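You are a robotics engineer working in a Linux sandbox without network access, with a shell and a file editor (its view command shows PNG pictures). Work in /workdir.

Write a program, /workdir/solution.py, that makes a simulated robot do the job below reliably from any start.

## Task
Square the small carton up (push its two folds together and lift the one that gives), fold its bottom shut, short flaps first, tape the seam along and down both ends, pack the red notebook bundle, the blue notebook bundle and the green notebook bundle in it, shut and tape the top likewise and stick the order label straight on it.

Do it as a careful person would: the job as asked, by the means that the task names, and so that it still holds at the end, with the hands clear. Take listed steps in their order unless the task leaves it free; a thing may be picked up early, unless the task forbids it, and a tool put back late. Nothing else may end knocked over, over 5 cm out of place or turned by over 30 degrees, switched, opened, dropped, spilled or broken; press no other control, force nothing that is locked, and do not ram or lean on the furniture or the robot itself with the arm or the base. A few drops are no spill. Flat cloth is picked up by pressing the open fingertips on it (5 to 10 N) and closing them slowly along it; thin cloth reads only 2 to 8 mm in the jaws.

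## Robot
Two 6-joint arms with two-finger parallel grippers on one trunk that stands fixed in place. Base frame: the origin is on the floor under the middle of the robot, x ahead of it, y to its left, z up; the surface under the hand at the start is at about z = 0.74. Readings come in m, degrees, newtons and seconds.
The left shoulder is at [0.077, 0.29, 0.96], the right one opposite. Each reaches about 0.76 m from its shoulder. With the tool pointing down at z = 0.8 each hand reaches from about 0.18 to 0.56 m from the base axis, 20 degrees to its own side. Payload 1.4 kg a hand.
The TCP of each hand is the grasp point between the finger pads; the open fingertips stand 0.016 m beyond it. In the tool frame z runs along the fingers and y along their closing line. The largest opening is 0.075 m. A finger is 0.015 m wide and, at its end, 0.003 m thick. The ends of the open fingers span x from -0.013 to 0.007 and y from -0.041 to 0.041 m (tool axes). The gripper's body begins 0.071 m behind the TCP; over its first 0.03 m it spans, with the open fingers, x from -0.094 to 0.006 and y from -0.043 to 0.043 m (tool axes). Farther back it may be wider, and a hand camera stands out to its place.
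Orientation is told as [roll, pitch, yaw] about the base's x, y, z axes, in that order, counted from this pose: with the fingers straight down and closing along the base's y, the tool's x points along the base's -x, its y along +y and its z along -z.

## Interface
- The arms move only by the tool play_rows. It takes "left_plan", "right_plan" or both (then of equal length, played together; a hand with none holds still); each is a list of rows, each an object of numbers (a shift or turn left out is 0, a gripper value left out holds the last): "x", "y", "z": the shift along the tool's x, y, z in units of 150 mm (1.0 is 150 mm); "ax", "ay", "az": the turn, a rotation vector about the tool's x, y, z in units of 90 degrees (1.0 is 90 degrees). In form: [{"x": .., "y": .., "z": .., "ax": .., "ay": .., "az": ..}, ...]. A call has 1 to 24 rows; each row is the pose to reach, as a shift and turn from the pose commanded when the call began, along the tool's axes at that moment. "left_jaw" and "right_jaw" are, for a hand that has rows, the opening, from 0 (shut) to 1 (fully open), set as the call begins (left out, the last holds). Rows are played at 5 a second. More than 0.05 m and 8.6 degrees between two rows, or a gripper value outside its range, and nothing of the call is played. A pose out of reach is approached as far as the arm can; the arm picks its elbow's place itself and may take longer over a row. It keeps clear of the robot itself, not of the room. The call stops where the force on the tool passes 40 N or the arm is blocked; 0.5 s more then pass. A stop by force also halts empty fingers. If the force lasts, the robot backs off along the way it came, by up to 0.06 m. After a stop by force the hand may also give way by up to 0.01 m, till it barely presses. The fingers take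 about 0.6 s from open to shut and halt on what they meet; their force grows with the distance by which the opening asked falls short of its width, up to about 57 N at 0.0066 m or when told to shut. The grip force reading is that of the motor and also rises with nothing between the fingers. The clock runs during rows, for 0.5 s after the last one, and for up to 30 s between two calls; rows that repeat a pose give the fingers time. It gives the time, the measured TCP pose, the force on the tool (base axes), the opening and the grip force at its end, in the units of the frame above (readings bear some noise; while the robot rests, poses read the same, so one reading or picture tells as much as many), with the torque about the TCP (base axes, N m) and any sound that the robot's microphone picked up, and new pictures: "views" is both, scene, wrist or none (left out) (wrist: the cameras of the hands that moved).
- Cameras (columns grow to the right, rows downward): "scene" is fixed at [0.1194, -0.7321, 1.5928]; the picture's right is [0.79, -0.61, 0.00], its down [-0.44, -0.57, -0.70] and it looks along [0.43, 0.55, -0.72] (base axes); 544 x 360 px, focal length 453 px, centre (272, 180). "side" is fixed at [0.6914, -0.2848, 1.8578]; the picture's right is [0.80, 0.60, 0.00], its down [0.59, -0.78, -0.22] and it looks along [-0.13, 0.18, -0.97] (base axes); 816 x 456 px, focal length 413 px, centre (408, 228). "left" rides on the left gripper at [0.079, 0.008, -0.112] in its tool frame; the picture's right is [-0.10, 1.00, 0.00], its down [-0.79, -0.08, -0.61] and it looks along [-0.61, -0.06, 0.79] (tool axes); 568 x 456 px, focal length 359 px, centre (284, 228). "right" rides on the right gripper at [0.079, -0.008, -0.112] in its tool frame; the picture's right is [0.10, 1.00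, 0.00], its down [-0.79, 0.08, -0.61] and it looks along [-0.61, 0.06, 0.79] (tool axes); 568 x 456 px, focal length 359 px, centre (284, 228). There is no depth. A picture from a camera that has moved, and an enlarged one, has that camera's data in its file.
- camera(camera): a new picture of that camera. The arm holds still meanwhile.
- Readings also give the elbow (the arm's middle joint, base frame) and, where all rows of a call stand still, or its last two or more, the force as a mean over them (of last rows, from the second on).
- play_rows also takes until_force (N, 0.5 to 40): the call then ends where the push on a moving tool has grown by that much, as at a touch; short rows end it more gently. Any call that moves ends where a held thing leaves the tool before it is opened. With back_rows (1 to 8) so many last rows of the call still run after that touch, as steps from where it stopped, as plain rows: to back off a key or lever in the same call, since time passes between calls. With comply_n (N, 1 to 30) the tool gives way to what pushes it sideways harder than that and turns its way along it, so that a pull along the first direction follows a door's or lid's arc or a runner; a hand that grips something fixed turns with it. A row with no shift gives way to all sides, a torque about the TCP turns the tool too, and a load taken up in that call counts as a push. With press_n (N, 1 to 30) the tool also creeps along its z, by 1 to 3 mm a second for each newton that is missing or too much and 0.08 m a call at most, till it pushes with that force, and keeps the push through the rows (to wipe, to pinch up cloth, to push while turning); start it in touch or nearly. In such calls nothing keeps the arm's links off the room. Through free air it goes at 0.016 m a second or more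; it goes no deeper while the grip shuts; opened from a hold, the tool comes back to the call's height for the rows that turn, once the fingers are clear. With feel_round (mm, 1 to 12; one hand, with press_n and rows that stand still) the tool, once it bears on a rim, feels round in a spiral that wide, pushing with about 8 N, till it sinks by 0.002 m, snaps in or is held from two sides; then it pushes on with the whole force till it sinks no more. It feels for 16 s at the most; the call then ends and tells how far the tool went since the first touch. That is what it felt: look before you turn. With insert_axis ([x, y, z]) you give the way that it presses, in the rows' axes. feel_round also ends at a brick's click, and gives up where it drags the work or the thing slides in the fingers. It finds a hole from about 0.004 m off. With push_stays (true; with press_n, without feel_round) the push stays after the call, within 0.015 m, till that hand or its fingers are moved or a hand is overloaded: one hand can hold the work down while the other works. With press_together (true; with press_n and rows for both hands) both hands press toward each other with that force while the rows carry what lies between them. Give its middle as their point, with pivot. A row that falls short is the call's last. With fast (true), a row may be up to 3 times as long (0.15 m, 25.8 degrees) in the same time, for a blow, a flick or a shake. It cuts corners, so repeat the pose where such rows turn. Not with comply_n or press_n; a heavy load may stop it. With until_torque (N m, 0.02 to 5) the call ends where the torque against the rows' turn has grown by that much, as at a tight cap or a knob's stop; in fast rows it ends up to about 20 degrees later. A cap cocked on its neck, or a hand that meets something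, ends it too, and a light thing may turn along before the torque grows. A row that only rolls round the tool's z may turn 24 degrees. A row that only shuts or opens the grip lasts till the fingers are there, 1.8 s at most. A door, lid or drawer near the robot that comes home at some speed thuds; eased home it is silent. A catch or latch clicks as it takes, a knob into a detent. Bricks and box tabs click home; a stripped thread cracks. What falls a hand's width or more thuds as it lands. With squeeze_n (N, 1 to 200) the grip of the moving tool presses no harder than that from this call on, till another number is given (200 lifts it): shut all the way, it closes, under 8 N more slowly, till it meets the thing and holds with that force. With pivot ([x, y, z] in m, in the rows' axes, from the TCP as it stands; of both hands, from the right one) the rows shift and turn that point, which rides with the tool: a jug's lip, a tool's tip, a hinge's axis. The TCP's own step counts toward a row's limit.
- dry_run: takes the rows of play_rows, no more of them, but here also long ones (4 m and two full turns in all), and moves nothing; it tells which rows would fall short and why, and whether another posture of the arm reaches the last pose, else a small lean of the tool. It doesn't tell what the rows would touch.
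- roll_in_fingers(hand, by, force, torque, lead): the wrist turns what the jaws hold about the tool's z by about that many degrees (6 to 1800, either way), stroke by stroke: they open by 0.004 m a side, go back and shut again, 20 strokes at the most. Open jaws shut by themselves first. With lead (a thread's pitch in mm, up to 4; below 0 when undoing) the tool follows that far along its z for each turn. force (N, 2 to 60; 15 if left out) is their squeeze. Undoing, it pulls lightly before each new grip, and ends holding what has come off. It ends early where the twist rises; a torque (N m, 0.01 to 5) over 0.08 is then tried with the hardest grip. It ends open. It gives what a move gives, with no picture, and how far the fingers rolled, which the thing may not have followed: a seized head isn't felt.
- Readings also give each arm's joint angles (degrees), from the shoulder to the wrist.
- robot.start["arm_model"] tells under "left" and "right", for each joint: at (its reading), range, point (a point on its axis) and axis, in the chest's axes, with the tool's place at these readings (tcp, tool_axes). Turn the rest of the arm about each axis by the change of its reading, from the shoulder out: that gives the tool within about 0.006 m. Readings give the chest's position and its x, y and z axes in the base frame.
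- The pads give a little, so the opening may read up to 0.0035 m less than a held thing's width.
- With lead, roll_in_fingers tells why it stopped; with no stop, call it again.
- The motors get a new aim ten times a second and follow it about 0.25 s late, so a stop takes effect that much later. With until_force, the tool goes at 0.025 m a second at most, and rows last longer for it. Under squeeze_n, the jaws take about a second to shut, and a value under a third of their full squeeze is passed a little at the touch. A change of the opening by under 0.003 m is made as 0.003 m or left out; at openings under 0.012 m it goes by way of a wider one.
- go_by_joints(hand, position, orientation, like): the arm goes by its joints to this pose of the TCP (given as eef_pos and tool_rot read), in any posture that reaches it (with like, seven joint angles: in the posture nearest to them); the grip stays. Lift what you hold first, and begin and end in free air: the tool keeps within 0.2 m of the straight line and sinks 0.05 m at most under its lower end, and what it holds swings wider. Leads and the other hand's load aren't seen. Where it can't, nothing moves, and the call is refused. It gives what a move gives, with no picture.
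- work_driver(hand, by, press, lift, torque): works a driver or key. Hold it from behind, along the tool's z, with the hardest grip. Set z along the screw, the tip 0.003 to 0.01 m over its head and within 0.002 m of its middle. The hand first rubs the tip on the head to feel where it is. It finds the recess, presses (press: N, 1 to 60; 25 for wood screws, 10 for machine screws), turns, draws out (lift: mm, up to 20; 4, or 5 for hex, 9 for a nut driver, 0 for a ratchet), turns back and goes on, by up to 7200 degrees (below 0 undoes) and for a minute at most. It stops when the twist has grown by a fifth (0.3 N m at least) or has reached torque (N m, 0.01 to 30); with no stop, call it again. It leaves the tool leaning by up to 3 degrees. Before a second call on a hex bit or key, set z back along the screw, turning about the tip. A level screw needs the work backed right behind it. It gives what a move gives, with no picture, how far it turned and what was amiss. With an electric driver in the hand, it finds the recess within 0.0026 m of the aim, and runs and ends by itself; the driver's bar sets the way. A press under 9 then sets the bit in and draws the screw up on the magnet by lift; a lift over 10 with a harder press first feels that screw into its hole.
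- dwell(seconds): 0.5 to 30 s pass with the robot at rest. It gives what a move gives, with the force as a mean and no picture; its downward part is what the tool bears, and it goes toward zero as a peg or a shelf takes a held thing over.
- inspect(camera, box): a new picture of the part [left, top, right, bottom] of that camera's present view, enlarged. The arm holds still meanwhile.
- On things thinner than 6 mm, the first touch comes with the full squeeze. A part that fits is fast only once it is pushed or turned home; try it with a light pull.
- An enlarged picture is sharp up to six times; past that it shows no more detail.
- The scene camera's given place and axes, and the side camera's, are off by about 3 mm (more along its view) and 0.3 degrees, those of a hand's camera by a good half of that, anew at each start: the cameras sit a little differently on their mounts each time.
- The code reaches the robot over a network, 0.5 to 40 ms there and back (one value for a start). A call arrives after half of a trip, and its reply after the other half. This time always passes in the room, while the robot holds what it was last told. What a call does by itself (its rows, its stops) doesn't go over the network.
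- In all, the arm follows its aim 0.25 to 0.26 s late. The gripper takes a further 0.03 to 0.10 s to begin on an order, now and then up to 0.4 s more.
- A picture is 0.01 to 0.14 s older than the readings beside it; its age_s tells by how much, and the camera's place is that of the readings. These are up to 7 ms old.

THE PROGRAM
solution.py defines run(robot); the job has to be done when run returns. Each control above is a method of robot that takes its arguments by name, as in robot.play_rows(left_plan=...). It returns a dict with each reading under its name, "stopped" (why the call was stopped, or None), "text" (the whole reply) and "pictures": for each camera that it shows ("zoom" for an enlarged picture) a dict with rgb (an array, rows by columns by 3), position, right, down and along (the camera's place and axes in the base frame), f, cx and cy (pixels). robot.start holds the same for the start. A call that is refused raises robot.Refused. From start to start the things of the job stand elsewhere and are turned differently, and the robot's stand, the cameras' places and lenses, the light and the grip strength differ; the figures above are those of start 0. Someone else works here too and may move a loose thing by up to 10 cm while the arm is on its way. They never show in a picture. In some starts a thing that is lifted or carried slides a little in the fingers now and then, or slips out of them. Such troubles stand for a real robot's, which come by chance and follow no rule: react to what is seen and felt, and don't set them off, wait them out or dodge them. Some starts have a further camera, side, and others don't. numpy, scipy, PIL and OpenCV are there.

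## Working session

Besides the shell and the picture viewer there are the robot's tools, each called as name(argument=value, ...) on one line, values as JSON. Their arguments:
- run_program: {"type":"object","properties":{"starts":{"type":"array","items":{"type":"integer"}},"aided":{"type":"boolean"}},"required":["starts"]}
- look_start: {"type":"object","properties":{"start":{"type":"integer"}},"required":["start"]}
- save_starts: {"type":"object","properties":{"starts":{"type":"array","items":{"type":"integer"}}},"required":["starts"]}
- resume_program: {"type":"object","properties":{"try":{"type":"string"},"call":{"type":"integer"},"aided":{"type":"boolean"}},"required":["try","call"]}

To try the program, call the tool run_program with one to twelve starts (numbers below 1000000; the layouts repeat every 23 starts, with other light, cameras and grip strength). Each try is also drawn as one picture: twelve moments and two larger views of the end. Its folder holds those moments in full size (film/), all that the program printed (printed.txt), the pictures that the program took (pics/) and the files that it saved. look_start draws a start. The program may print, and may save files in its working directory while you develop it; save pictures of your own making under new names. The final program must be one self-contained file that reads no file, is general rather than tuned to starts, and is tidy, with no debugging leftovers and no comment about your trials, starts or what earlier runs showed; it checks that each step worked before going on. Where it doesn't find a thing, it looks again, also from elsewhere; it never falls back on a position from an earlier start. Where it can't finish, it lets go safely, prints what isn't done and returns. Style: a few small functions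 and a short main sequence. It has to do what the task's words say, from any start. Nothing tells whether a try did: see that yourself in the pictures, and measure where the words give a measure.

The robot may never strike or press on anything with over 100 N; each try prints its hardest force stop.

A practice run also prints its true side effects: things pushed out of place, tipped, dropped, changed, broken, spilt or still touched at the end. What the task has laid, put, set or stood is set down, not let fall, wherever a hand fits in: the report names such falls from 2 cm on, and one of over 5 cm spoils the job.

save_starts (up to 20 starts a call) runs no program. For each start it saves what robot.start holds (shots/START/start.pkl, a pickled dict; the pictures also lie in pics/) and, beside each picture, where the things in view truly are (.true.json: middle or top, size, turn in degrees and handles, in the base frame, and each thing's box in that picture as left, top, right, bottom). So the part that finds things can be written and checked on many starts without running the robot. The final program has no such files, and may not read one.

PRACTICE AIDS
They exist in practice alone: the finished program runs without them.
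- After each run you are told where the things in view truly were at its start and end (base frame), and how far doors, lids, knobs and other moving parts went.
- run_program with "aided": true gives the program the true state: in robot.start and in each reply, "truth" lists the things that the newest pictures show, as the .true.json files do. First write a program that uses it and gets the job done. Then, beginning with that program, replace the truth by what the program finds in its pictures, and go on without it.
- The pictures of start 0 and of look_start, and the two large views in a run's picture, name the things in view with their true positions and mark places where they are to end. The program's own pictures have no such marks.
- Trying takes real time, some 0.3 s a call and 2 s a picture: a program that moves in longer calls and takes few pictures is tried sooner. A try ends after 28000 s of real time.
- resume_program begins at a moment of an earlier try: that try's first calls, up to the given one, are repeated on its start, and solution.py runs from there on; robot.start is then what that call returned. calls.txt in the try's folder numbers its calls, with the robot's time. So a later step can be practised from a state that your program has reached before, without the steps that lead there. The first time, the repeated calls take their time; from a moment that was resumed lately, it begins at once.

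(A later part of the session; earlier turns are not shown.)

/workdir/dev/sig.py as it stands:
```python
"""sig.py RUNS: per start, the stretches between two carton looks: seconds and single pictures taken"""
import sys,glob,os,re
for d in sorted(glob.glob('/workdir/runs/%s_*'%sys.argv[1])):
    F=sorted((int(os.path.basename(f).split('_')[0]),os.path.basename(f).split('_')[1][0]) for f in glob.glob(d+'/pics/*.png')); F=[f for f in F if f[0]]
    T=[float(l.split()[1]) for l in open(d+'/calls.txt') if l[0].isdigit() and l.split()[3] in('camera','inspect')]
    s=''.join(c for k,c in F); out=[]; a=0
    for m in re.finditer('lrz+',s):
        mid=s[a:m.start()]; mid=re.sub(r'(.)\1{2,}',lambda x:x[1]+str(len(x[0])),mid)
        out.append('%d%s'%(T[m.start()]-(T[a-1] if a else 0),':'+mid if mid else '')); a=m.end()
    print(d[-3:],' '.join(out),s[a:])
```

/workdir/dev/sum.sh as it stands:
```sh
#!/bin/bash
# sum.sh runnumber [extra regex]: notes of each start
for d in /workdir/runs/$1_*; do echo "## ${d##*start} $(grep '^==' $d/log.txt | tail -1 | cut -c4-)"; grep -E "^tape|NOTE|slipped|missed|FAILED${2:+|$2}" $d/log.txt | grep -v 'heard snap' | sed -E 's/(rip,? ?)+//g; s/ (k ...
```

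run_program(starts=[316,318,331,335,344,337], aided=true)

```text
start 316: the program ran to its end; ended at 1082 s after 691 calls; force stops 0; side effects: none; picture: runs/103_start316/film.png
truly, at the start (base frame, m): notebook bundle middle [0.514, -0.004, 0.786], turned 71.0 degrees; small carton inside top [0.475, -0.185, 0.823], turned -90.0 degrees; notebook bundle middle [0.384, 0.102, 0.786], turned -72.0 degrees; notebook bundle middle [0.603, 0.188, 0.786], turned -73.0 degrees; order label middle [0.666, 0.021, 0.815], turned -73.0 degrees; small carton left bottom flap middle [0.432, -0.154, 0.748], turned to 0.0 degrees (shut 90.0, open 0.0); small carton front bottom flap middle [0.428, -0.185, 0.742], turned to 0.0 degrees (shut 90.0, open 0.0); small carton back bottom flap middle [0.428, -0.344, 0.751], turned to 0.0 degrees (shut 90.0, open 0.0); small carton left wall middle [0.524, -0.155, 0.748], turned to 2.0 degrees (shut 90.0, open 0.0); small carton back wall middle [0.524, -0.345, 0.751], turned to 178.0 degrees (shut 90.0, open 0.0); small carton left top flap middle [0.617, -0.155, 0.748], turned to 0.0 degrees (shut 90.0, open 0.0); small carton front top flap middle [0.62, -0.185, 0.742], turned to 0.0 degrees (shut 90.0, open 0.0); small carton back top flap middle [0.62, -0.345, 0.751], turned to 0.0 degrees (shut 90.0, open 0.0)
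truly, at the end (base frame, m): small carton middle [0.487, -0.271, 0.797], turned -74.0 degrees; notebook bundle middle [0.425, -0.344, 0.793], turned 105.0 degrees; small carton inside top [0.408, -0.293, 0.748], turned -74.0 degrees; notebook bundle middle [0.404, -0.293, 0.79], turned -71.0 degrees; notebook bundle middle [0.38, -0.244, 0.793], turned -74.0 degrees; order label middle [0.436, -0.281, 0.855], turned -166.0 degrees; small carton right top flap middle [0.427, -0.362, 0.849], turned to 89.9 degrees (shut 90.0, open 0.0); small carton back top flap middle [0.368, -0.305, 0.853], turned to 90.2 degrees (shut 90.0, open 0.0); small carton right wall middle [0.438, -0.401, 0.797], turned to 89.9 degrees (shut 90.0, open 0.0); small carton back wall middle [0.329, -0.316, 0.797], turned to 90.1 degrees (shut 90.0, open 0.0); small carton front top flap middle [0.448, -0.282, 0.853], turned to 90.2 degrees (shut 90.0, open 0.0); small carton left top flap middle [0.389, -0.225, 0.849], turned to 89.9 degrees (shut 90.0, open 0.0); small carton back bottom flap middle [0.368, -0.305, 0.742], turned to 90.0 degrees (shut 90.0, open 0.0); small carton front bottom flap middle [0.448, -0.282, 0.742], turned to 90.0 degrees (shut 90.0, open 0.0); small carton left wall middle [0.378, -0.186, 0.797], turned to 89.9 degrees (shut 90.0, open 0.0); red tape gun middle [0.525, -0.583, 0.769], turned -4.0 degrees
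truly, parts that move: small carton left bottom flap turns from 90 (shut) to 0 (open) degrees: 0 at the start, -0.4 to 118.2 on the way, 89.7 at the end; small carton front bottom flap turns from 90 (shut) to 0 (open) degrees: 0 at the start, -0.1 to 90.3 on the way, 90 at the end; small carton back bottom flap turns from 90 (shut) to 0 (open) degrees: 0 at the start, 0 to 90.3 on the way, 90 at the end; small carton left wall turns from 90 (shut) to 0 (open) degrees: 2 at the start, 2 to 135 on the way, 89.9 at the end; small carton back wall turns from 90 (shut) to 0 (open) degrees: 178 at the start, 45 to 178 on the way, 90.1 at the end; small carton left top flap turns from 90 (shut) to 0 (open) degrees: 0 at the start, 0 to 95.6 on the way, 89.9 at the end; small carton front top flap turns from 90 (shut) to 0 (open) degrees: 0 at the start, -0.5 to 90.3 on the way, 90.2 at the end; small carton back top flap turns from 90 (shut) to 0 (open) degrees: 0 at the start, -5.2 to 90.3 on the way, 90.2 at the end

start 318: the program ran to its end; ended at 1156 s after 727 calls; force stops 0; side effects: none; picture: runs/103_start318/film.png
truly, at the start (base frame, m): small carton middle [0.502, -0.051, 0.742], turned -90.0 degrees; notebook bundle middle [0.347, 0.089, 0.786], turned -71.0 degrees; small carton inside top [0.452, -0.051, 0.823], turned -90.0 degrees; notebook bundle middle [0.343, 0.173, 0.786], turned -87.0 degrees; notebook bundle middle [0.404, 0.319, 0.786], turned -28.0 degrees; order label middle [0.575, 0.16, 0.815], turned -84.0 degrees; small carton left bottom flap middle [0.409, -0.021, 0.748], turned to 0.0 degrees (shut 90.0, open 0.0); small carton front bottom flap middle [0.406, -0.051, 0.742], turned to 0.0 degrees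 (shut 90.0, open 0.0); small carton back bottom flap middle [0.407, -0.211, 0.751], turned to 0.0 degrees (shut 90.0, open 0.0); small carton left wall middle [0.502, -0.021, 0.748], turned to 2.0 degrees (shut 90.0, open 0.0); small carton back wall middle [0.503, -0.211, 0.751], turned to 178.0 degrees (shut 90.0, open 0.0); label feeder middle [0.601, 0.163, 0.777], turned -84.0 degrees; small carton right wall middle [0.503, -0.241, 0.745], turned to 2.0 degrees (shut 90.0, open 0.0); small carton left top flap middle [0.594, -0.02, 0.748], turned to 0.0 degrees (shut 90.0, open 0.0); small carton front top flap middle [0.598, -0.05, 0.742], turned to 0.0 degrees (shut 90.0, open 0.0); small carton back top flap middle [0.599, -0.21, 0.751], turned to 0.0 degrees (shut 90.0, open 0.0)
truly, at the end (base frame, m): small carton middle [0.493, -0.223, 0.797], turned -78.0 degrees; notebook bundle middle [0.42, -0.294, 0.793], turned -79.0 degrees; small carton inside top [0.413, -0.24, 0.748], turned -78.0 degrees; notebook bundle middle [0.405, -0.242, 0.79], turned -77.0 degrees; notebook bundle middle [0.396, -0.189, 0.793], turned -79.0 degrees; order label middle [0.443, -0.235, 0.855], turned -169.0 degrees; small carton right top flap middle [0.427, -0.312, 0.849], turned to 89.9 degrees (shut 90.0, open 0.0); small carton back top flap middle [0.374, -0.253, 0.853], turned to 90.2 degrees (shut 90.0, open 0.0); small carton right wall middle [0.437, -0.351, 0.797], turned to 88.3 degrees (shut 90.0, open 0.0); small carton back wall middle [0.334, -0.261, 0.797], turned to 91.7 degrees (shut 90.0, open 0.0); red tape gun middle [0.454, -0.452, 0.769], turned 22.0 degrees; small carton front top flap middle [0.453, -0.231, 0.853], turned to 90.2 degrees (shut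 90.0, open 0.0); small carton left top flap middle [0.399, -0.172, 0.849], turned to 89.9 degrees (shut 90.0, open 0.0); small carton back bottom flap middle [0.374, -0.253, 0.742], turned to 90.0 degrees (shut 90.0, open 0.0); label feeder middle [0.601, 0.163, 0.777], turned -84.0 degrees; small carton front bottom flap middle [0.453, -0.231, 0.742], turned to 90.0 degrees (shut 90.0, open 0.0)
truly, parts that move: small carton left bottom flap turns from 90 (shut) to 0 (open) degrees: 0 at the start, 0 to 117.3 on the way, 89.7 at the end; small carton front bottom flap turns from 90 (shut) to 0 (open) degrees: 0 at the start, 0 to 90.3 on the way, 90 at the end; small carton back bottom flap turns from 90 (shut) to 0 (open) degrees: 0 at the start, 0 to 90.3 on the way, 90 at the end; small carton left wall turns from 90 (shut) to 0 (open) degrees: 2 at the start, 2 to 135 on the way, 88.3 at the end; small carton back wall turns from 90 (shut) to 0 (open) degrees: 178 at the start, 45 to 178 on the way, 91.7 at the end; small carton right wall turns from 90 (shut) to 0 (open) degrees: 2 at the start, 2 to 135 on the way, 88.3 at the end; small carton left top flap turns from 90 (shut) to 0 (open) degrees: 0 at the start, 0 to 95.5 on the way, 89.9 at the end; small carton front top flap turns from 90 (shut) to 0 (open) degrees: 0 at the start, -0.2 to 90.3 on the way, 90.2 at the end

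start 331: the program ran to its end; ended at 1122 s after 739 calls; force stops 0; side effects: none; picture: runs/103_start331/film.png
truly, at the start (base frame, m): notebook bundle middle [0.414, -0.061, 0.786], turned 62.0 degrees; small carton inside top [0.416, -0.245, 0.823], turned -96.0 degrees; notebook bundle middle [0.405, 0.032, 0.786], turned -90.0 degrees; notebook bundle middle [0.529, 0.142, 0.786], turned 141.0 degrees; order label middle [0.619, -0.046, 0.815], turned -78.0 degrees; small carton left bottom flap middle [0.377, -0.211, 0.748], turned to 0.0 degrees (shut 90.0, open 0.0); small carton front bottom flap middle [0.37, -0.241, 0.742], turned to 0.0 degrees (shut 90.0, open 0.0); small carton left wall middle [0.469, -0.22, 0.748], turned to 2.0 degrees (shut 90.0, open 0.0); small carton back bottom flap middle [0.354, -0.4, 0.751], turned to 0.0 degrees (shut 90.0, open 0.0); small carton back wall middle [0.45, -0.409, 0.751], turned to 178.0 degrees (shut 90.0, open 0.0); small carton left top flap middle [0.561, -0.229, 0.748], turned to 0.0 degrees (shut 90.0, open 0.0); small carton front top flap middle [0.562, -0.259, 0.742], turned to 0.0 degrees (shut 90.0, open 0.0); small carton back top flap middle [0.546, -0.418, 0.751], turned to 0.0 degrees (shut 90.0, open 0.0); label feeder middle [0.644, -0.041, 0.777], turned -78.0 degrees
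truly, at the end (base frame, m): small carton middle [0.493, -0.328, 0.797], turned -76.0 degrees; notebook bundle middle [0.425, -0.402, 0.793], turned 104.0 degrees; small carton inside top [0.413, -0.349, 0.748], turned -76.0 degrees; notebook bundle middle [0.411, -0.35, 0.79], turned -74.0 degrees; notebook bundle middle [0.397, -0.298, 0.793], turned 104.0 degrees; order label middle [0.443, -0.341, 0.855], turned -166.0 degrees; small carton back top flap middle [0.374, -0.363, 0.853], turned to 90.2 degrees (shut 90.0, open 0.0); small carton right top flap middle [0.431, -0.42, 0.849], turned to 89.9 degrees (shut 90.0, open 0.0); small carton front top flap middle [0.453, -0.339, 0.853], turned to 90.2 degrees (shut 90.0, open 0.0); small carton back wall middle [0.335, -0.373, 0.797], turned to 91.5 degrees (shut 90.0, open 0.0); small carton left top flap middle [0.397, -0.282, 0.849], turned to 89.9 degrees (shut 90.0, open 0.0); small carton right wall middle [0.442, -0.459, 0.797], turned to 88.5 degrees (shut 90.0, open 0.0); small carton back bottom flap middle [0.374, -0.363, 0.742], turned to 90.0 degrees (shut 90.0, open 0.0); small carton left wall middle [0.386, -0.243, 0.797], turned to 88.5 degrees (shut 90.0, open 0.0); small carton front bottom flap middle [0.453, -0.339, 0.742], turned to 90.0 degrees (shut 90.0, open 0.0); small carton left bottom flap middle [0.397, -0.282, 0.745], turned to 89.7 degrees (shut 90.0, open 0.0)
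truly, parts that move: small carton left bottom flap turns from 90 (shut) to 0 (open) degrees: 0 at the start, -0.8 to 114.5 on the way, 89.7 at the end; small carton front bottom flap turns from 90 (shut) to 0 (open) degrees: 0 at the start, 0 to 90.3 on the way, 90 at the end; small carton left wall turns from 90 (shut) to 0 (open) degrees: 2 at the start, 2 to 135 on the way, 88.5 at the end; small carton back bottom flap turns from 90 (shut) to 0 (open) degrees: 0 at the start, -0.1 to 90.3 on the way, 90 at the end; small carton back wall turns from 90 (shut) to 0 (open) degrees: 178 at the start, 45 to 178 on the way, 91.5 at the end; small carton left top flap turns from 90 (shut) to 0 (open) degrees: 0 at the start, -0.6 to 95.5 on the way, 89.9 at the end; small carton front top flap turns from 90 (shut) to 0 (open) degrees: 0 at the start, -0.1 to 90.3 on the way, 90.2 at the end; small carton back top flap turns from 90 (shut) to 0 (open) degrees: 0 at the start, -6 to 90.3 on the way, 90.2 at the end

start 335: the program ran to its end; ended at 1124 s after 744 calls; force stops 1, the hardest at 40 N; side effects: none; picture: runs/103_start335/film.png
truly, at the start (base frame, m): notebook bundle middle [0.404, -0.04, 0.786], turned 101.0 degrees; small carton inside top [0.517, -0.233, 0.823], turned -118.0 degrees; notebook bundle middle [0.381, 0.168, 0.786], turned 29.0 degrees; notebook bundle middle [0.56, 0.165, 0.786], turned 116.0 degrees; order label middle [0.586, -0.006, 0.815], turned -63.0 degrees; small carton front bottom flap middle [0.476, -0.211, 0.742], turned to 0.0 degrees (shut 90.0, open 0.0); small carton left bottom flap middle [0.493, -0.186, 0.748], turned to 0.0 degrees (shut 90.0, open 0.0); small carton back bottom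 flap middle [0.401, -0.352, 0.751], turned to 0.0 degrees (shut 90.0, open 0.0); small carton right bottom flap middle [0.39, -0.381, 0.745], turned to -0.0 degrees (shut 90.0, open 0.0); small carton left wall middle [0.575, -0.229, 0.748], turned to 2.0 degrees (shut 90.0, open 0.0); small carton back wall middle [0.486, -0.397, 0.751], turned to 178.0 degrees (shut 90.0, open 0.0); small carton right wall middle [0.472, -0.424, 0.745], turned to 2.0 degrees (shut 90.0, open 0.0); label feeder middle [0.61, 0.005, 0.777], turned -63.0 degrees
truly, at the end (base frame, m): small carton middle [0.489, -0.317, 0.797], turned -79.0 degrees; notebook bundle middle [0.418, -0.386, 0.793], turned 100.0 degrees; small carton inside top [0.409, -0.333, 0.748], turned -79.0 degrees; notebook bundle middle [0.405, -0.332, 0.79], turned 99.0 degrees; notebook bundle middle [0.404, -0.288, 0.793], turned 99.0 degrees; order label middle [0.434, -0.333, 0.855], turned -170.0 degrees; small carton back top flap middle [0.37, -0.345, 0.853], turned to 90.2 degrees (shut 90.0, open 0.0); small carton right top flap middle [0.423, -0.405, 0.849], turned to 89.9 degrees (shut 90.0, open 0.0); small carton front top flap middle [0.45, -0.325, 0.853], turned to 90.2 degrees (shut 90.0, open 0.0); small carton back wall middle [0.33, -0.353, 0.797], turned to 91.6 degrees (shut 90.0, open 0.0); small carton right wall middle [0.432, -0.445, 0.797], turned to 88.4 degrees (shut 90.0, open 0.0); small carton left top flap middle [0.397, -0.265, 0.849], turned to 89.9 degrees (shut 90.0, open 0.0); small carton back bottom flap middle [0.37, -0.345, 0.742], turned to 90.0 degrees (shut 90.0, open 0.0); small carton left wall middle [0.387, -0.225, 0.797], turned to 88.4 degrees (shut 90.0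, open 0.0); small carton front bottom flap middle [0.45, -0.325, 0.742], turned to 90.0 degrees (shut 90.0, open 0.0); small carton left bottom flap middle [0.397, -0.265, 0.745], turned to 89.7 degrees (shut 90.0, open 0.0)
truly, parts that move: small carton front bottom flap turns from 90 (shut) to 0 (open) degrees: 0 at the start, 0 to 90.3 on the way, 90 at the end; small carton left bottom flap turns from 90 (shut) to 0 (open) degrees: 0 at the start, 0 to 117.4 on the way, 89.7 at the end; small carton back bottom flap turns from 90 (shut) to 0 (open) degrees: 0 at the start, 0 to 90.3 on the way, 90 at the end; small carton right bottom flap turns from 90 (shut) to 0 (open) degrees: -0 at the start, -0 to 116.3 on the way, 89.7 at the end; small carton left wall turns from 90 (shut) to 0 (open) degrees: 2 at the start, 2 to 135 on the way, 88.4 at the end; small carton back wall turns from 90 (shut) to 0 (open) degrees: 178 at the start, 45 to 178 on the way, 91.6 at the end; small carton right wall turns from 90 (shut) to 0 (open) degrees: 2 at the start, 2 to 135 on the way, 88.4 at the end; small carton back top flap turns from 90 (shut) to 0 (open) degrees: 0 at the start, -4.6 to 90.3 on the way, 90.2 at the end

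start 344: the program ran to its end; ended at 1133 s after 749 calls; force stops 0; side effects: none; picture: runs/103_start344/film.png
truly, at the start (base frame, m): small carton middle [0.449, -0.283, 0.742], turned -102.0 degrees; notebook bundle middle [0.368, -0.086, 0.786], turned 112.0 degrees; small carton inside top [0.401, -0.272, 0.823], turned -102.0 degrees; notebook bundle middle [0.42, 0.001, 0.786], turned -94.0 degrees; notebook bundle middle [0.41, 0.108, 0.786], turned 49.0 degrees; order label middle [0.634, 0.042, 0.815], turned -101.0 degrees; small carton left bottom flap middle [0.365, -0.234, 0.748], turned to 0.0 degrees (shut 90.0, open 0.0); small carton front bottom flap middle [0.355, -0.262, 0.742], turned to 0.0 degrees (shut 90.0, open 0.0); small carton left wall middle [0.456, -0.253, 0.748], turned to 2.0 degrees (shut 90.0, open 0.0); small carton back bottom flap middle [0.321, -0.418, 0.751], turned to 0.0 degrees (shut 90.0, open 0.0); small carton back wall middle [0.415, -0.439, 0.751], turned to 178.0 degrees (shut 90.0, open 0.0); small carton left top flap middle [0.546, -0.273, 0.748], turned to 0.0 degrees (shut 90.0, open 0.0); small carton front top flap middle [0.543, -0.304, 0.742], turned to 0.0 degrees (shut 90.0, open 0.0); small carton right wall middle [0.408, -0.469, 0.745], turned to 2.0 degrees (shut 90.0, open 0.0); small carton back top flap middle [0.509, -0.46, 0.751], turned to 0.0 degrees (shut 90.0, open 0.0)
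truly, at the end (base frame, m): small carton middle [0.493, -0.222, 0.797], turned -77.0 degrees; notebook bundle middle [0.42, -0.283, 0.793], turned 103.0 degrees; notebook bundle middle [0.408, -0.237, 0.791], turned -77.0 degrees; notebook bundle middle [0.397, -0.183, 0.793], turned 103.0 degrees; order label middle [0.438, -0.236, 0.855], turned -169.0 degrees; small carton right top flap middle [0.429, -0.312, 0.849], turned to 89.9 degrees (shut 90.0, open 0.0); small carton back top flap middle [0.374, -0.254, 0.853], turned to 90.2 degrees (shut 90.0, open 0.0); small carton right wall middle [0.439, -0.351, 0.797], turned to 88.4 degrees (shut 90.0, open 0.0); small carton back wall middle [0.334, -0.264, 0.797], turned to 91.6 degrees (shut 90.0, open 0.0); small carton front top flap middle [0.453, -0.231, 0.853], turned to 90.2 degrees (shut 90.0, open 0.0); parts bin middle [0.27, 0.54, 1.093], turned 0.0 degrees; small carton left top flap middle [0.398, -0.173, 0.849], turned to 89.9 degrees (shut 90.0, open 0.0); small carton back bottom flap middle [0.374, -0.254, 0.742], turned to 90.0 degrees (shut 90.0, open 0.0); small carton front bottom flap middle [0.453, -0.231, 0.742], turned to 90.0 degrees (shut 90.0, open 0.0); small carton left wall middle [0.387, -0.134, 0.797], turned to 88.4 degrees (shut 90.0, open 0.0); small carton left bottom flap middle [0.398, -0.173, 0.745], turned to 89.7 degrees (shut 90.0, open 0.0)
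truly, parts that move: small carton left bottom flap turns from 90 (shut) to 0 (open) degrees: 0 at the start, 0 to 118.5 on the way, 89.7 at the end; small carton front bottom flap turns from 90 (shut) to 0 (open) degrees: 0 at the start, 0 to 90.3 on the way, 90 at the end; small carton left wall turns from 90 (shut) to 0 (open) degrees: 2 at the start, 2 to 135 on the way, 88.4 at the end; small carton back bottom flap turns from 90 (shut) to 0 (open) degrees: 0 at the start, 0 to 90.3 on the way, 90 at the end; small carton back wall turns from 90 (shut) to 0 (open) degrees: 178 at the start, 45 to 178 on the way, 91.6 at the end; small carton left top flap turns from 90 (shut) to 0 (open) degrees: 0 at the start, -3.9 to 96 on the way, 89.9 at the end; small carton front top flap turns from 90 (shut) to 0 (open) degrees: 0 at the start, 0 to 90.3 on the way, 90.2 at the end; small carton right wall turns from 90 (shut) to 0 (open) degrees: 2 at the start, 2 to 135 on the way, 88.4 at the end

start 337: the program ran to its end; ended at 1049 s after 671 calls; force stops 0; side effects: none; picture: runs/103_start337/film.png
truly, at the start (base frame, m): small carton middle [0.435, -0.195, 0.742], turned -90.0 degrees; notebook bundle middle [0.399, -0.031, 0.786], turned 77.0 degrees; small carton inside top [0.385, -0.195, 0.823], turned -90.0 degrees; notebook bundle middle [0.405, 0.082, 0.786], turned -90.0 degrees; notebook bundle middle [0.377, 0.184, 0.786], turned 104.0 degrees; order label middle [0.59, 0.05, 0.815], turned -90.0 degrees; small carton left bottom flap middle [0.343, -0.165, 0.748], turned to 0.0 degrees (shut 90.0, open 0.0); small carton front bottom flap middle [0.339, -0.195, 0.742], turned to 0.0 degrees (shut 90.0, open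 0.0); small carton left wall middle [0.435, -0.165, 0.748], turned to 2.0 degrees (shut 90.0, open 0.0); small carton back bottom flap middle [0.339, -0.355, 0.751], turned to 0.0 degrees (shut 90.0, open 0.0); small carton right bottom flap middle [0.342, -0.385, 0.745], turned to -0.0 degrees (shut 90.0, open 0.0); small carton back wall middle [0.435, -0.355, 0.751], turned to 178.0 degrees (shut 90.0, open 0.0); small carton left top flap middle [0.527, -0.165, 0.748], turned to 0.0 degrees (shut 90.0, open 0.0); small carton front top flap middle [0.531, -0.195, 0.742], turned to 0.0 degrees (shut 90.0, open 0.0); small carton right wall middle [0.435, -0.385, 0.745], turned to 2.0 degrees (shut 90.0, open 0.0); small carton back top flap middle [0.531, -0.355, 0.751], turned to 0.0 degrees (shut 90.0, open 0.0)
truly, at the end (base frame, m): small carton middle [0.498, -0.224, 0.797], turned -76.0 degrees; notebook bundle middle [0.43, -0.3, 0.793], turned 102.0 degrees; small carton inside top [0.419, -0.243, 0.748], turned -76.0 degrees; notebook bundle middle [0.415, -0.246, 0.79], turned -75.0 degrees; notebook bundle middle [0.399, -0.195, 0.793], turned 102.0 degrees; order label middle [0.451, -0.237, 0.855], turned -167.0 degrees; small carton right top flap middle [0.435, -0.315, 0.849], turned to 89.8 degrees (shut 90.0, open 0.0); small carton back top flap middle [0.38, -0.257, 0.853], turned to 90.1 degrees (shut 90.0, open 0.0); small carton right wall middle [0.446, -0.354, 0.797], turned to 88.4 degrees (shut 90.0, open 0.0); small carton back wall middle [0.34, -0.266, 0.797], turned to 91.6 degrees (shut 90.0, open 0.0); small carton front top flap middle [0.459, -0.233, 0.853], turned to 90.1 degrees (shut 90.0, open 0.0); small carton left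 top flap middle [0.404, -0.176, 0.849], turned to 89.8 degrees (shut 90.0, open 0.0); red tape gun middle [0.463, -0.609, 0.769], turned 11.0 degrees; small carton back bottom flap middle [0.38, -0.257, 0.742], turned to 90.0 degrees (shut 90.0, open 0.0); parts bin middle [0.22, 0.59, 1.093], turned 0.0 degrees; small carton front bottom flap middle [0.459, -0.233, 0.742], turned to 90.0 degrees (shut 90.0, open 0.0)
truly, parts that move: small carton left bottom flap turns from 90 (shut) to 0 (open) degrees: 0 at the start, 0 to 115.1 on the way, 89.7 at the end; small carton front bottom flap turns from 90 (shut) to 0 (open) degrees: 0 at the start, 0 to 90.3 on the way, 90 at the end; small carton left wall turns from 90 (shut) to 0 (open) degrees: 2 at the start, 2 to 135 on the way, 88.4 at the end; small carton back bottom flap turns from 90 (shut) to 0 (open) degrees: 0 at the start, 0 to 90.3 on the way, 90 at the end; small carton right bottom flap turns from 90 (shut) to 0 (open) degrees: -0 at the start, -0 to 114 on the way, 89.7 at the end; small carton back wall turns from 90 (shut) to 0 (open) degrees: 178 at the start, 45 to 178 on the way, 91.6 at the end; small carton left top flap turns from 90 (shut) to 0 (open) degrees: 0 at the start, 0 to 95.5 on the way, 89.8 at the end; small carton front top flap turns from 90 (shut) to 0 (open) degrees: 0 at the start, -0.2 to 90.3 on the way, 90.1 at the end
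```

```bash
cd /workdir; W=200 dev/sum.sh 103 | grep -v "^tape"; python3 dev/sig.py 103
```

```text
## 316 11 put_gun_back 1049
## 318 11 put_gun_back 1087
 NOTE 124 stopped in row 8 (right the held thing left the tool; the commanded pose is now the measured one stopped in row 8 (right hand): the held thing left the tool; the commanded pose is now the me
slipped [ 0.502 -0.131 0.746] (0.0, 0) l [0.514 0.281 0.925] e[0. 0. 0.] F[ 0. -0. -0.] r [ 0.344 -0.633 0.801] e[0. 0. 0.] F[-1. 2. -1.]
 NOTE 1109 stopped in row 7 (right the held thing left the tool; the commanded pose is now the measured one stopped in row 7 (right hand): the held thing left the tool; the commanded pose is now the m
slipped
## 331 11 put_gun_back 1090
## 335 11 put_gun_back 1093
 NOTE 173 stopped in row 22 (right the force on the tool passed its limit at 40 N (the readings are from after the stop); the commanded pose is now the measured one stopped in row 22 (right hand): the
 NOTE 676 stopped in row 5 (left h the held thing left the tool; the commanded pose is now the measured one stopped in row 5 (left hand): the held thing left the tool; the commanded pose is now the me
slipped
 NOTE 898 heard snap,
## 337 11 put_gun_back 1018
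 NOTE 824 heard snap,
## 344 11 put_gun_back 1099
 NOTE 904 heard snap,
316 133:r10zzl14rrl4 23 27:r3 41 26 27 54 23 109:rlrlr 27 28:lr 27 27 99:l9 55 25 109:rlrlr 29 90:lrl3 rrr
318 190:r10zzl14r3llr5zr3zrr 22 4:r 41 28 23 56 24 113:rlrlr 27 29:lr 25 27 101:l9 56 28 111:rlrlr 25 87:lrl3 rrrrrzrr
331 156:r10zzl14rrl6 22 28:r3 40 23 28 24 55 26 109:rlrlr 25 30:lr 27 28 99:l9 55 24 110:rlrlr 27 84:lrl3 rrr
335 151:r10zzl14rrl6 24 20 29:r3 42 28 27 53 23 110:rlrlr 27 28:lr 27 25 112:l11 53 24 107:rlrlr 27 85:lrl3 rrr
337 126:r10zzl14rl4 21 26:r3 41 27 24 52 24 115:rlrlr 25 28:lr 27 26 91:l9 54 25 107:rlrlr 27 85:lrl3 rrr
344 155:r10zzl15rrl6 21 30:r3 41 21 29 26 56 24 113:rlrlr 28 30:lr 28 24 101:l9 53 25 110:rlrlr 28 84:lrl3 rrr
```

```bash
cd /workdir && ls && ls runs | tail -12 && ls runs/103_start335 && grep -n "stopped" runs/103_start335/log.txt | head -20; wc -l src/*.py
```

```text
dev
last.sh
mont.py
pics
runs
shots
solution.py
src
start0
101_start318
101_start319
101_start320
101_start321
101_start322
102_start316
103_start316
103_start318
103_start331
103_start335
103_start337
103_start344
calls.txt
film
film.png
hist.pkl
log.txt
pics
printed.txt
solution.py
state_0.pkl
state_1.pkl
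state_10.pkl
state_11.pkl
state_2.pkl
state_3.pkl
state_4.pkl
state_5.pkl
state_6.pkl
state_7.pkl
state_8.pkl
state_9.pkl
state_end.pkl
state_slid.pkl
state_turned0.pkl
state_turned90.pkl
15:  NOTE 173 stopped in row 22 (right the force on the tool passed its limit at 40 N (the readings are from after the stop); the commanded pose is now the measured one stopped in row 22 (right hand): the force on the tool passed its limit at 40 N (the readings are from after the stop); the commanded pose is now the measured one
123:  NOTE 676 stopped in row 5 (left h the held thing left the tool; the commanded pose is now the measured one stopped in row 5 (left hand): the held thing left the tool; the commanded pose is now the measured one
  368 src/1_core.py
   56 src/2_shapes.py
  214 src/3_vision.py
  207 src/4_find.py
  222 src/5_stage.py
  284 src/6_carton.py
  125 src/7_shut.py
  216 src/8_tape.py
  174 src/9_pack.py
 1866 total
```

```bash
cd /workdir && cat src/6_carton.py
```

```text
# ---------------------------------------------------------------- making up the carton

LYING = rot(Y, -90)
OPEN, SPRUNG, SHUT = (0, 0, 0, 0), (50, 90, 50, 90), (90, 90, 90, 90)
Stance = namedtuple("Stance", "upper lower lying", defaults=(False,))


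def view_from_side(job, name, target, aside):
    """A hand's view of a target from its own side."""
    place = np.array([0.27 if name == "left" else 0.24, min(target[1] + SIDE[name] * aside, 0.2), 1.17])
    return job.eyes.look(name, place, target)


def carton_views(job, middle, aside=0.3):
    return [view_from_side(job, name, middle, aside) for name in SIDE] + job.eyes.enlarged(middle, 0.26)


def fit_carton(views, guess, stance):
    """The carton's place and skew, near the guess; and how sure that is."""
    def middle(x, y, yaw, skew):
        return on_table(x, y, yaw) @ (Pose(HALF_WIDTH * cos(skew) * Z, LYING) if stance.lying else
                                      Pose((HALF_HEIGHT + FLAP * cos(stance.lower)) * Z))

    def shape(*values):
        return middle(*values).at(carton_plates(values[3], stance.upper, stance.lower))

    guesses = [*guess.p[:2], guess.yaw, 0] + block(*[(-0.08, -0.04, 0, 0.04, 0.08)] * 2, (-15, 0, 15), (0,))
    masks = [ndimage.binary_fill_holes(view.shows(CARD)) for view in views]
    values, sureness = fit_shape(views, masks, shape, guesses, (0.01, 0.01, 4, 4))
    for _ in range(2 if stance.upper == OPEN else 0):
        filled = [mask | (view.covered([middle(*values).at(MOUTH)]) > 0) for view, mask in zip(views, masks)]
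        values, sureness = fit_shape(views, filled, shape, [values], (0.004, 0.004, 2, 2))
    return values, sureness


def find_carton(job, guess, *stances):
    """Finds the carton in one of these stances, or as it last stood. False if it is in none of them."""
    for aside, enough in ((0.3, 0.8), (0.22, 0.72)):
        job.views = carton_views(job, guess.p + 0.09 * Z, aside)
        fits = [(*fit_carton(job.views, guess, stance), stance) for stance in stances or [job.stance]]
        values, sureness, stance = max(fits, key=lambda fit: fit[1])
        guess = on_table(*values[:3])
        if sureness > enough:
            job.carton, job.skew, job.stance = guess, values[3], stance
            return True
    return False


def expect_carton(job, guess, *stances):
    if not find_carton(job, guess, *stances):
        raise Failed("the carton does not stand as it should")


def squeezing(left, right, force, down=0.0):
    """Aims with which the two fingertips push toward each other."""
    line = unit(right.p - left.p)
    return left.pushing(force * line - down * Z), right.pushing(-force * line - down * Z)


def span(hands):
    return norm(hands.left.now.p - hands.right.now.p)


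def touch_folds(job, left, right, force, gap=0.004):
    """Brings both hands down on the table beside the flat carton and squeezes it.

    The gap between the right hand's fingers sets how high its leading fingertip meets the fold.
    """
    hands, along = job.hands, job.flat.R[:, 1]
    hands.swing("left", left.shifted(0.13 * Z), left_jaw=0)
    hands.swing("right", right.shifted(0.13 * Z), right_jaw=gap)
    hands.go(left.shifted(0.02 * Z), right.shifted(0.02 * Z))
    left, right = (aim.shifted(-0.003 * Z).pushing(-1.5 * Z) for aim in (left, right))
    for _ in range(2):
        hands.both([(left, right), (left.shifted(-0.015 * along), right.shifted(0.025 * along))], step=0.006)
        left, right = Pose(hands.left.now.p, left.R), Pose(hands.right.now.p, right.R)
    hands.go(*squeezing(left, right, force, down=1))
    return left, right


def leave_folds(job, left, right):
    job.hands.both([(left.shifted([0, 0.015, up]), right.shifted([0, -0.015, up])) for up in (0, 0.13)])


def find_flat(job):
    for aside in (0.3, 0.22):
        place, sureness = fit_flat(carton_views(job, job.flat.p, aside))
        job.flat = on_table(*place)
        if sureness > SURE:
            return job.flat
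    raise Failed("the flat carton is not to be seen")


def slide_flat(job, goal):
    """Slides the flat carton to the goal by its two folded edges."""
    def easiest(name, x):
        aims = [Pose(job.flat.at([x, SIDE[name] * 0.207, 0]), pointing(-SIDE[name] * roll, pitch, job.flat.yaw / 2 + yaw))
                for roll, yaw, pitch in product((30, 20), (0, 20, -20), (0, -15, -30))]
        return min(((awkwardness(job, name, aim), aim) for aim in aims), key=lambda choice: choice[0])

    choices = min(([easiest(name, x) for name in SIDE] for x in (-0.02, -0.09)), key=lambda pair: pair[0][0] + pair[1][0])
    left, right = touch_folds(job, choices[0][1], choices[1][1], 4)
    log('slide', span(job.hands), [c[0] for c in choices])
    left = goal @ Pose(job.flat.local(left.p), pointing(-30))
    right = goal @ Pose(job.flat.local(right.p), pointing(30))
    job.hands.go(*squeezing(left, right, 4), step=0.012)
    log('slid', span(job.hands))
    leave_folds(job, left, right)
    job.flat = goal


def move_flat(job, goal, leeway=0.03):
    for _ in range(4):
        if find_flat(job).steps_to(goal, leeway, 270 * leeway) < 1:
            return
        slide_flat(job, goal)
    raise Failed("the flat carton would not slide")


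def open_up(job, gap):
    """Pushes the folds together and lifts the one that gives.

    Tells how much farther apart the fingertips are than the folds; nothing if the carton stayed flat.
    """
    hands, flat = job.hands, job.flat
    left, right = touch_folds(job, flat @ Pose(np.array([-0.015, 0.207, 0]), pointing(-32, 0, 15)),
                              flat @ Pose(np.array([-0.015, -0.213, 0]), pointing(45, 0, -20)), 6, gap)
    shut = span(hands)
    for force, lift in ((8, 0.035), (12, 0.035), (16, 0.04), (12, 0.08)):
        backing, lifting = squeezing(left, right.shifted(flat.R @ [0, 3.3 * lift ** 2, lift]), force)
        hands.go(backing.pushing(backing.push * (X + Y) - 2 * Z), lifting, step=0.006)
        log(force, span(hands) - shut)
    if 0.008 < shut - span(hands) < 0.04:
        return shut - 0.382
    hands.go(*squeezing(left, right, 5), step=0.01)
    leave_folds(job, left, right)


def bend_past_square(job, place, slack):
    """Goes on pushing the folds together, on the way to that place, so that the carton springs back to square."""
    hands, height = job.hands, job.hands.left.aim.p[2] - TABLE

    def opened(where, angle, force, lift=0.0, roll=52):
        tipped = where @ Pose(np.array([-0.015, -0.11, height + lift]), rot(X, 0.75 * max(0, angle - 100)))
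        left, right = tipped.at([(0, 0.22, 0), (0, -0.16 * cos(angle), 0.16 * sin(angle))])
        return squeezing(Pose(left, where.R @ pointing(-roll, 0, 15)),
                         Pose(right + slack * unit(right - left), where.R @ pointing(45, 0, -20)), force)

    start = job.flat @ Pose(0.08 * Y)
    hands.both([opened(start, 45, 8, roll=32), opened(start.toward(place, 0.3), 65, 5, 0.008, roll=32),
                opened(place, 85, 3, 0.008), opened(place, 100, 2)], step=0.012)
    hands.both([opened(place, 120, 2), opened(place, 135, 2), opened(place, 135, 5)], step=0.01, wait=15)
    log('135')
    hands.both([opened(place, 120, 2), opened(place, 100, 1), opened(place, 85, 0)], step=0.01)
    log('85')
    hands.go(*(arm.aim @ Pose(-0.04 * Z) for arm in (hands.left, hands.right)), step=0.01)
    hands.go(hands.left.aim.shifted([0, 0.03, 0.2]), hands.right.aim.shifted([0, -0.03, 0.06]))


def roll_carton(job, edge, goal, axle, turn, pitches):
    """Holds the end walls between two fingertips and tips the carton about an edge, which goes to the goal meanwhile.

    axle: where the fingertips hold it, from the edge; pitches: those of the hands at the start and at the end.
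    """
    hands = job.hands

    def held(t, force, gap=0.004, lift=0.0, down=0.0):
        base = edge.toward(goal, min(1, t / 0.7))
        middle = base @ Pose(rot(Y, turn * t) @ axle + lift * Z)
        pitch = np.interp(t, (0, 0.72), pitches)
        return squeezing(Pose(middle.at((HALF_LENGTH + gap) * Y), pointing(-35, pitch, base.yaw)),
                         Pose(middle.at((-HALF_LENGTH - gap) * Y), pointing(35, pitch, min(base.yaw, 10))), force, down)

    for name, aim in zip(SIDE, held(0, 0, 0.07, 0.25 - axle[2])):
        hands.swing(name, aim, **{name + "_jaw": 0})
    hands.both([held(0, 0, 0.06, 0.04), held(0, 0, 0.025)])
    hands.settle(*SIDE)
    hands.both([held(0, 0), held(0, 5)], step=0.008)
    log('axle', span(hands))
    hands.both([held(t, 5, lift=0.01 + 0.02 * t) for t in np.linspace(0.05, 0.72, 8)], step=0.012)
    log('65')
    hands.both([held(t, 5, down=2) for t in np.linspace(0.72, 1, 6)], step=0.012)
    log('90')
    hands.both([held(1, 0), held(1, 0, 0.03)], step=0.008)
    hands.both([held(1, 0, 0.06, 0.03), held(1, 0, 0.07, 0.25 - (rot(Y, turn) @ axle)[2])])


def carry_by_flaps(job, goal):
    """Takes the carton by its two short flaps and sets it down square at the goal."""
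    hands, height = job.hands, job.lid.p[2] - TABLE + 0.05

    def held(place, lift, skew=0.0):
        return [place @ Pose(np.array([0, side * (HALF_LENGTH - 0.004), height + lift]), pointing(0, -38, skew))
                for side in SIDE.values()]

    for name, aim in zip(SIDE, held(job.carton, 0.06, job.skew)):
        hands.swing(name, aim, **{name + "_jaw": 0.06})
    hands.go(*held(job.carton, 0, job.skew), step=0.015)
    hands.settle(*SIDE)
    hands.go(*held(job.carton, 0, job.skew), left_jaw=0, right_jaw=0, wait=3)
    log('flaps', hands.left.width, hands.right.width)
    hands.both([held(job.carton, 0.012), held(goal, 0.012)], step=0.015)
    hands.settle(*SIDE)
    hands.go(*held(goal, -0.002), step=0.005)
    log('down')
    hands.go(*held(goal, -0.002), left_jaw=0.04, right_jaw=0.04, wait=2)
    hands.go(*held(goal, 0.06))
    expect_carton(job, goal)


def work_place(job, x, y, yaw=0.0, inset=0.095):
    """A place in front of the robot, moved ahead if it is less than the inset from the table's edge."""
    return on_table(max(x, job.near_edge + inset), y, yaw)


def turn_carton(job, goal):
    """Slides the carton to the goal, with its end walls between two fingertips."""
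    hands, start = job.hands, job.carton

    def held(t, force=0.0, gap=0.004, rise=0.0):
        place = start.toward(goal, t).shifted((job.lid.p[2] - TABLE - 0.028 + rise) * Z)
        return squeezing(place @ Pose((HALF_LENGTH + gap) * Y, pointing(-32, -18)),
                         place @ Pose(-(HALF_LENGTH + gap) * Y, pointing(29, -22 - 0.6 * place.yaw)), force)

    for name, aim in zip(SIDE, held(0, 0, 0.04, 0.11)):
        hands.swing(name, aim, **{name + "_jaw": 0})
    hands.go(*held(0, 0, 0.025))
    hands.settle(*SIDE)
    hands.both([held(0)] + [held(t, 5 if job.bundles else 10) for t in np.linspace(0, 1, 9)], step=0.01)
    log('turned')
    hands.both([held(1), held(1, 0, 0.025), held(1, 0, 0.04, 0.11)], step=0.015)
    expect_carton(job, goal)


def move_carton(job, goal):
    for _ in range(3):
        if job.carton.steps_to(goal, 0.025, 6) < 1:
            return
        turn_carton(job, goal)
    if job.carton.steps_to(goal, 0.05, 12) > 1:
        raise Failed("the carton would not slide")


def square_up(job):
    place, opened = work_place(job, 0.385, -0.22, inset=0.05), work_place(job, 0.43, -0.24)
    if job.flat.p[1] > place.p[1] - 0.03:
        move_gun(job, gun_stand(job))
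    move_flat(job, place)
    move_gun(job, gun_stand(job))
    mark('slid')
    for gap in (0.008, 0.005, 0.009, 0.0065, 0, 0.008):
        move_flat(job, place, 0.04)
        slack = open_up(job, gap)
        if slack is not None:
            bend_past_square(job, opened, slack)
            if find_carton(job, opened, Stance(OPEN, 0, lying=True)):
                return
    raise Failed("the carton would not open")


def tip_over(job, stance, place, edges, axle, pitches):
    """Tips the carton into that stance at that place; edges: how far ahead of its middle it turns, before and after."""
    for _ in range(3):
        roll_carton(job, job.carton @ Pose(edges[0] * X), place @ Pose(edges[1] * X), np.array(axle), 90 * np.sign(edges[0]), pitches)
        expect_carton(job, place, stance, job.stance)
        if job.stance == stance:
            return
    raise Failed("the carton would not tip over")


def lay_within_reach(job):
    """Where the lying carton has got to a place at which the hands cannot tip it, carries it back."""
    place = work_place(job, 0.43, -0.22)
    if job.carton.steps_to(place, 0.045, 20) > 1:
        roll_carton(job, job.carton, place, 0.11 * Z, 0, (-20, -20))
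        expect_carton(job, place)


def stand_upside_down(job):
    lay_within_reach(job)
    tip_over(job, Stance(OPEN, 0), work_place(job, 0.385, -0.12), (HALF_HEIGHT + FLAP, -HALF_WIDTH), (-0.17, 0, 0.092), (-68, 4))
    carry_by_flaps(job, work_place(job, 0.38, -0.05))
```

```bash
cd /workdir && sed -n 1,30p runs/103_start335/log.txt | cut -c1-330; grep -n "" runs/103_start335/calls.txt | sed -n '60,120p' | cut -c1-160
```

```text
== 0 survey 0
  fit_flat 0s [  0.53   -0.328 -26.5  ] 0.8937443708458267
  calibrate 58s [  0.524  -0.327 -27.584] 2.2937830898248284
  sight_gun 79s 0.85
  sight_gun 80s 0.88
  seek 80s tape gun (0.726 -0.629 10.5)
  find_gun 80s true mid [ 0.586 -0.606  0.769] 10 [-0.  0.  1.] tail err [ 9.  2. -0.] 0 deg
== 1 make_room 80
  seek 82s blue bundle (0.380 0.170 119.2)
  seek 106s green bundle (0.560 0.169 -154.6)
  seek 129s red bundle (0.405 -0.038 -169.1)
== 2 square_up 148
  fit_flat 155s [  0.524  -0.328 -28.   ] 0.9412917481174459
slide 0.3867 [22, 0]  [ 0.527 -0.323  0.746] None l [ 0.539 -0.109  0.75 ] e[1. 1. 1.] F[7. 1. 1.] r [ 0.361 -0.453  0.743] e[-1. -2. -0.] F[-2. -2.  2.]
  NOTE 173 stopped in row 22 (right the force on the tool passed its limit at 40 N (the readings are from after the stop); the commanded pose is now the measured one stopped in row 22 (right hand): the force on the tool passed its limit at 40 N (the readings are from after the stop); the commanded pose is now the measured one
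slid 0.3751  [ 0.426 -0.231  0.746] None l [ 0.313 -0.042  0.757] e[0. 0. 0.] F[-4.  2.  1.] r [ 0.32  -0.417  0.744] e[0. 0. 0.] F[-1.  1. -0.]
  fit_flat 182s [  0.425  -0.23  -10.25 ] 0.9445876225158057
slide 0.389 [0, 0]  [ 0.422 -0.227  0.747] (-12.0, 0) l [ 0.366 -0.019  0.748] e[0. 1. 1.] F[ 7.  0. -3.] r [ 0.307 -0.403  0.743] e[-1. -3. -0.] F[-3. -2.  2.]
slid 0.3875  [ 0.397 -0.217  0.747] (-3.0, 0) l [ 0.298 -0.021  0.747] e[ 8.  3. -1.] F[ 5.  4. -1.] r [ 0.307 -0.408  0.744] e[8. 1. 0.] F[ 4. -6.  0.]
  fit_flat 204s [ 0.387 -0.216 -2.75 ] 0.9338153319195973
  sight_gun 208s 0.87
  seek 208s tape gun (0.728 -0.628 10.1)
  find_gun 208s true mid [ 0.586 -0.606  0.769] 10 [-0.  0.  1.] tail err [10.  5. -0.] 0 deg
hindrance 0 0  [ 0.39  -0.216  0.746] None l [ 0.309 -0.017  1.063] e[-2. -0. -1.] F[-4.  3. -5.] r [ 0.444 -0.516  1.035] e[-2.  3.  1.] F[-4.  2. -3.]
handle 0.6691  [ 0.39  -0.216  0.746] None l [ 0.309 -0.017  1.063] e[-2. -0. -1.] F[-2.  3. -5.] r [ 0.525 -0.618  0.799] e[-2.  1. -4.] F[ 3. -2. -1.]
  sight_gun 233s 0.82
  seek 233s tape gun (0.508 -0.658 17.8)
  find_gun 233s true mid [ 0.36  -0.649  0.769] 17 [ 0. -0.  1.] tail err [14.  0.  0.] 0 deg
  fit_flat 237s [ 0.387 -0.216 -2.75 ] 0.9332516869127723
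8 -0.001637  [ 0.393 -0.213  0.76 ] None l [ 0.38  -0.018  0.745] e[-0.  0.  1.] F[4. 9. 2.] r [ 0.379 -0.413  0.774] e[ 6. -4. -7.] F[-2. -9.  0.]
60:60 82.0 s play_rows
61:61 82.0 s camera
62:62 84.3 s play_rows
63:63 85.5 s play_rows
64:64 86.2 s play_rows
65:65 87.0 s play_rows
66:66 87.8 s play_rows
67:67 87.8 s camera
68:68 88.7 s play_rows
69:69 89.4 s play_rows
70:70 91.0 s play_rows
71:71 94.8 s play_rows
72:72 96.1 s play_rows
73:73 96.8 s play_rows
74:74 97.5 s play_rows
75:75 98.2 s play_rows
76:76 99.5 s play_rows
77:77 101.1 s play_rows
78:78 102.4 s play_rows
79:79 105.6 s play_rows
80:80 105.6 s camera
81:81 108.1 s play_rows
82:82 109.2 s play_rows
83:83 109.9 s play_rows
84:84 110.6 s play_rows
85:85 111.3 s play_rows
86:86 111.3 s camera
87:87 112.3 s play_rows
88:88 113.0 s play_rows
89:89 113.7 s play_rows
90:90 114.5 s play_rows
91:91 116.1 s play_rows
92:92 118.8 s play_rows
93:93 120.1 s play_rows
94:94 120.8 s play_rows
95:95 121.5 s play_rows
96:96 122.2 s play_rows
97:97 123.6 s play_rows
98:98 125.1 s play_rows
99:99 126.4 s play_rows
100:100 128.7 s play_rows
101:101 128.8 s camera
102:102 131.7 s play_rows
103:103 132.8 s play_rows
104:104 133.5 s play_rows
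105:105 134.2 s play_rows
106:106 135.0 s play_rows
107:107 135.0 s camera
108:108 135.9 s play_rows
109:109 136.6 s play_rows
110:110 138.2 s play_rows
111:111 141.6 s play_rows
112:112 142.9 s play_rows
113:113 143.6 s play_rows
114:114 144.9 s play_rows
115:115 146.4 s play_rows
116:116 147.9 s play_rows
117:117 151.9 s play_rows
118:118 151.9 s camera
119:119 154.7 s play_rows
120:120 154.7 s camera
```

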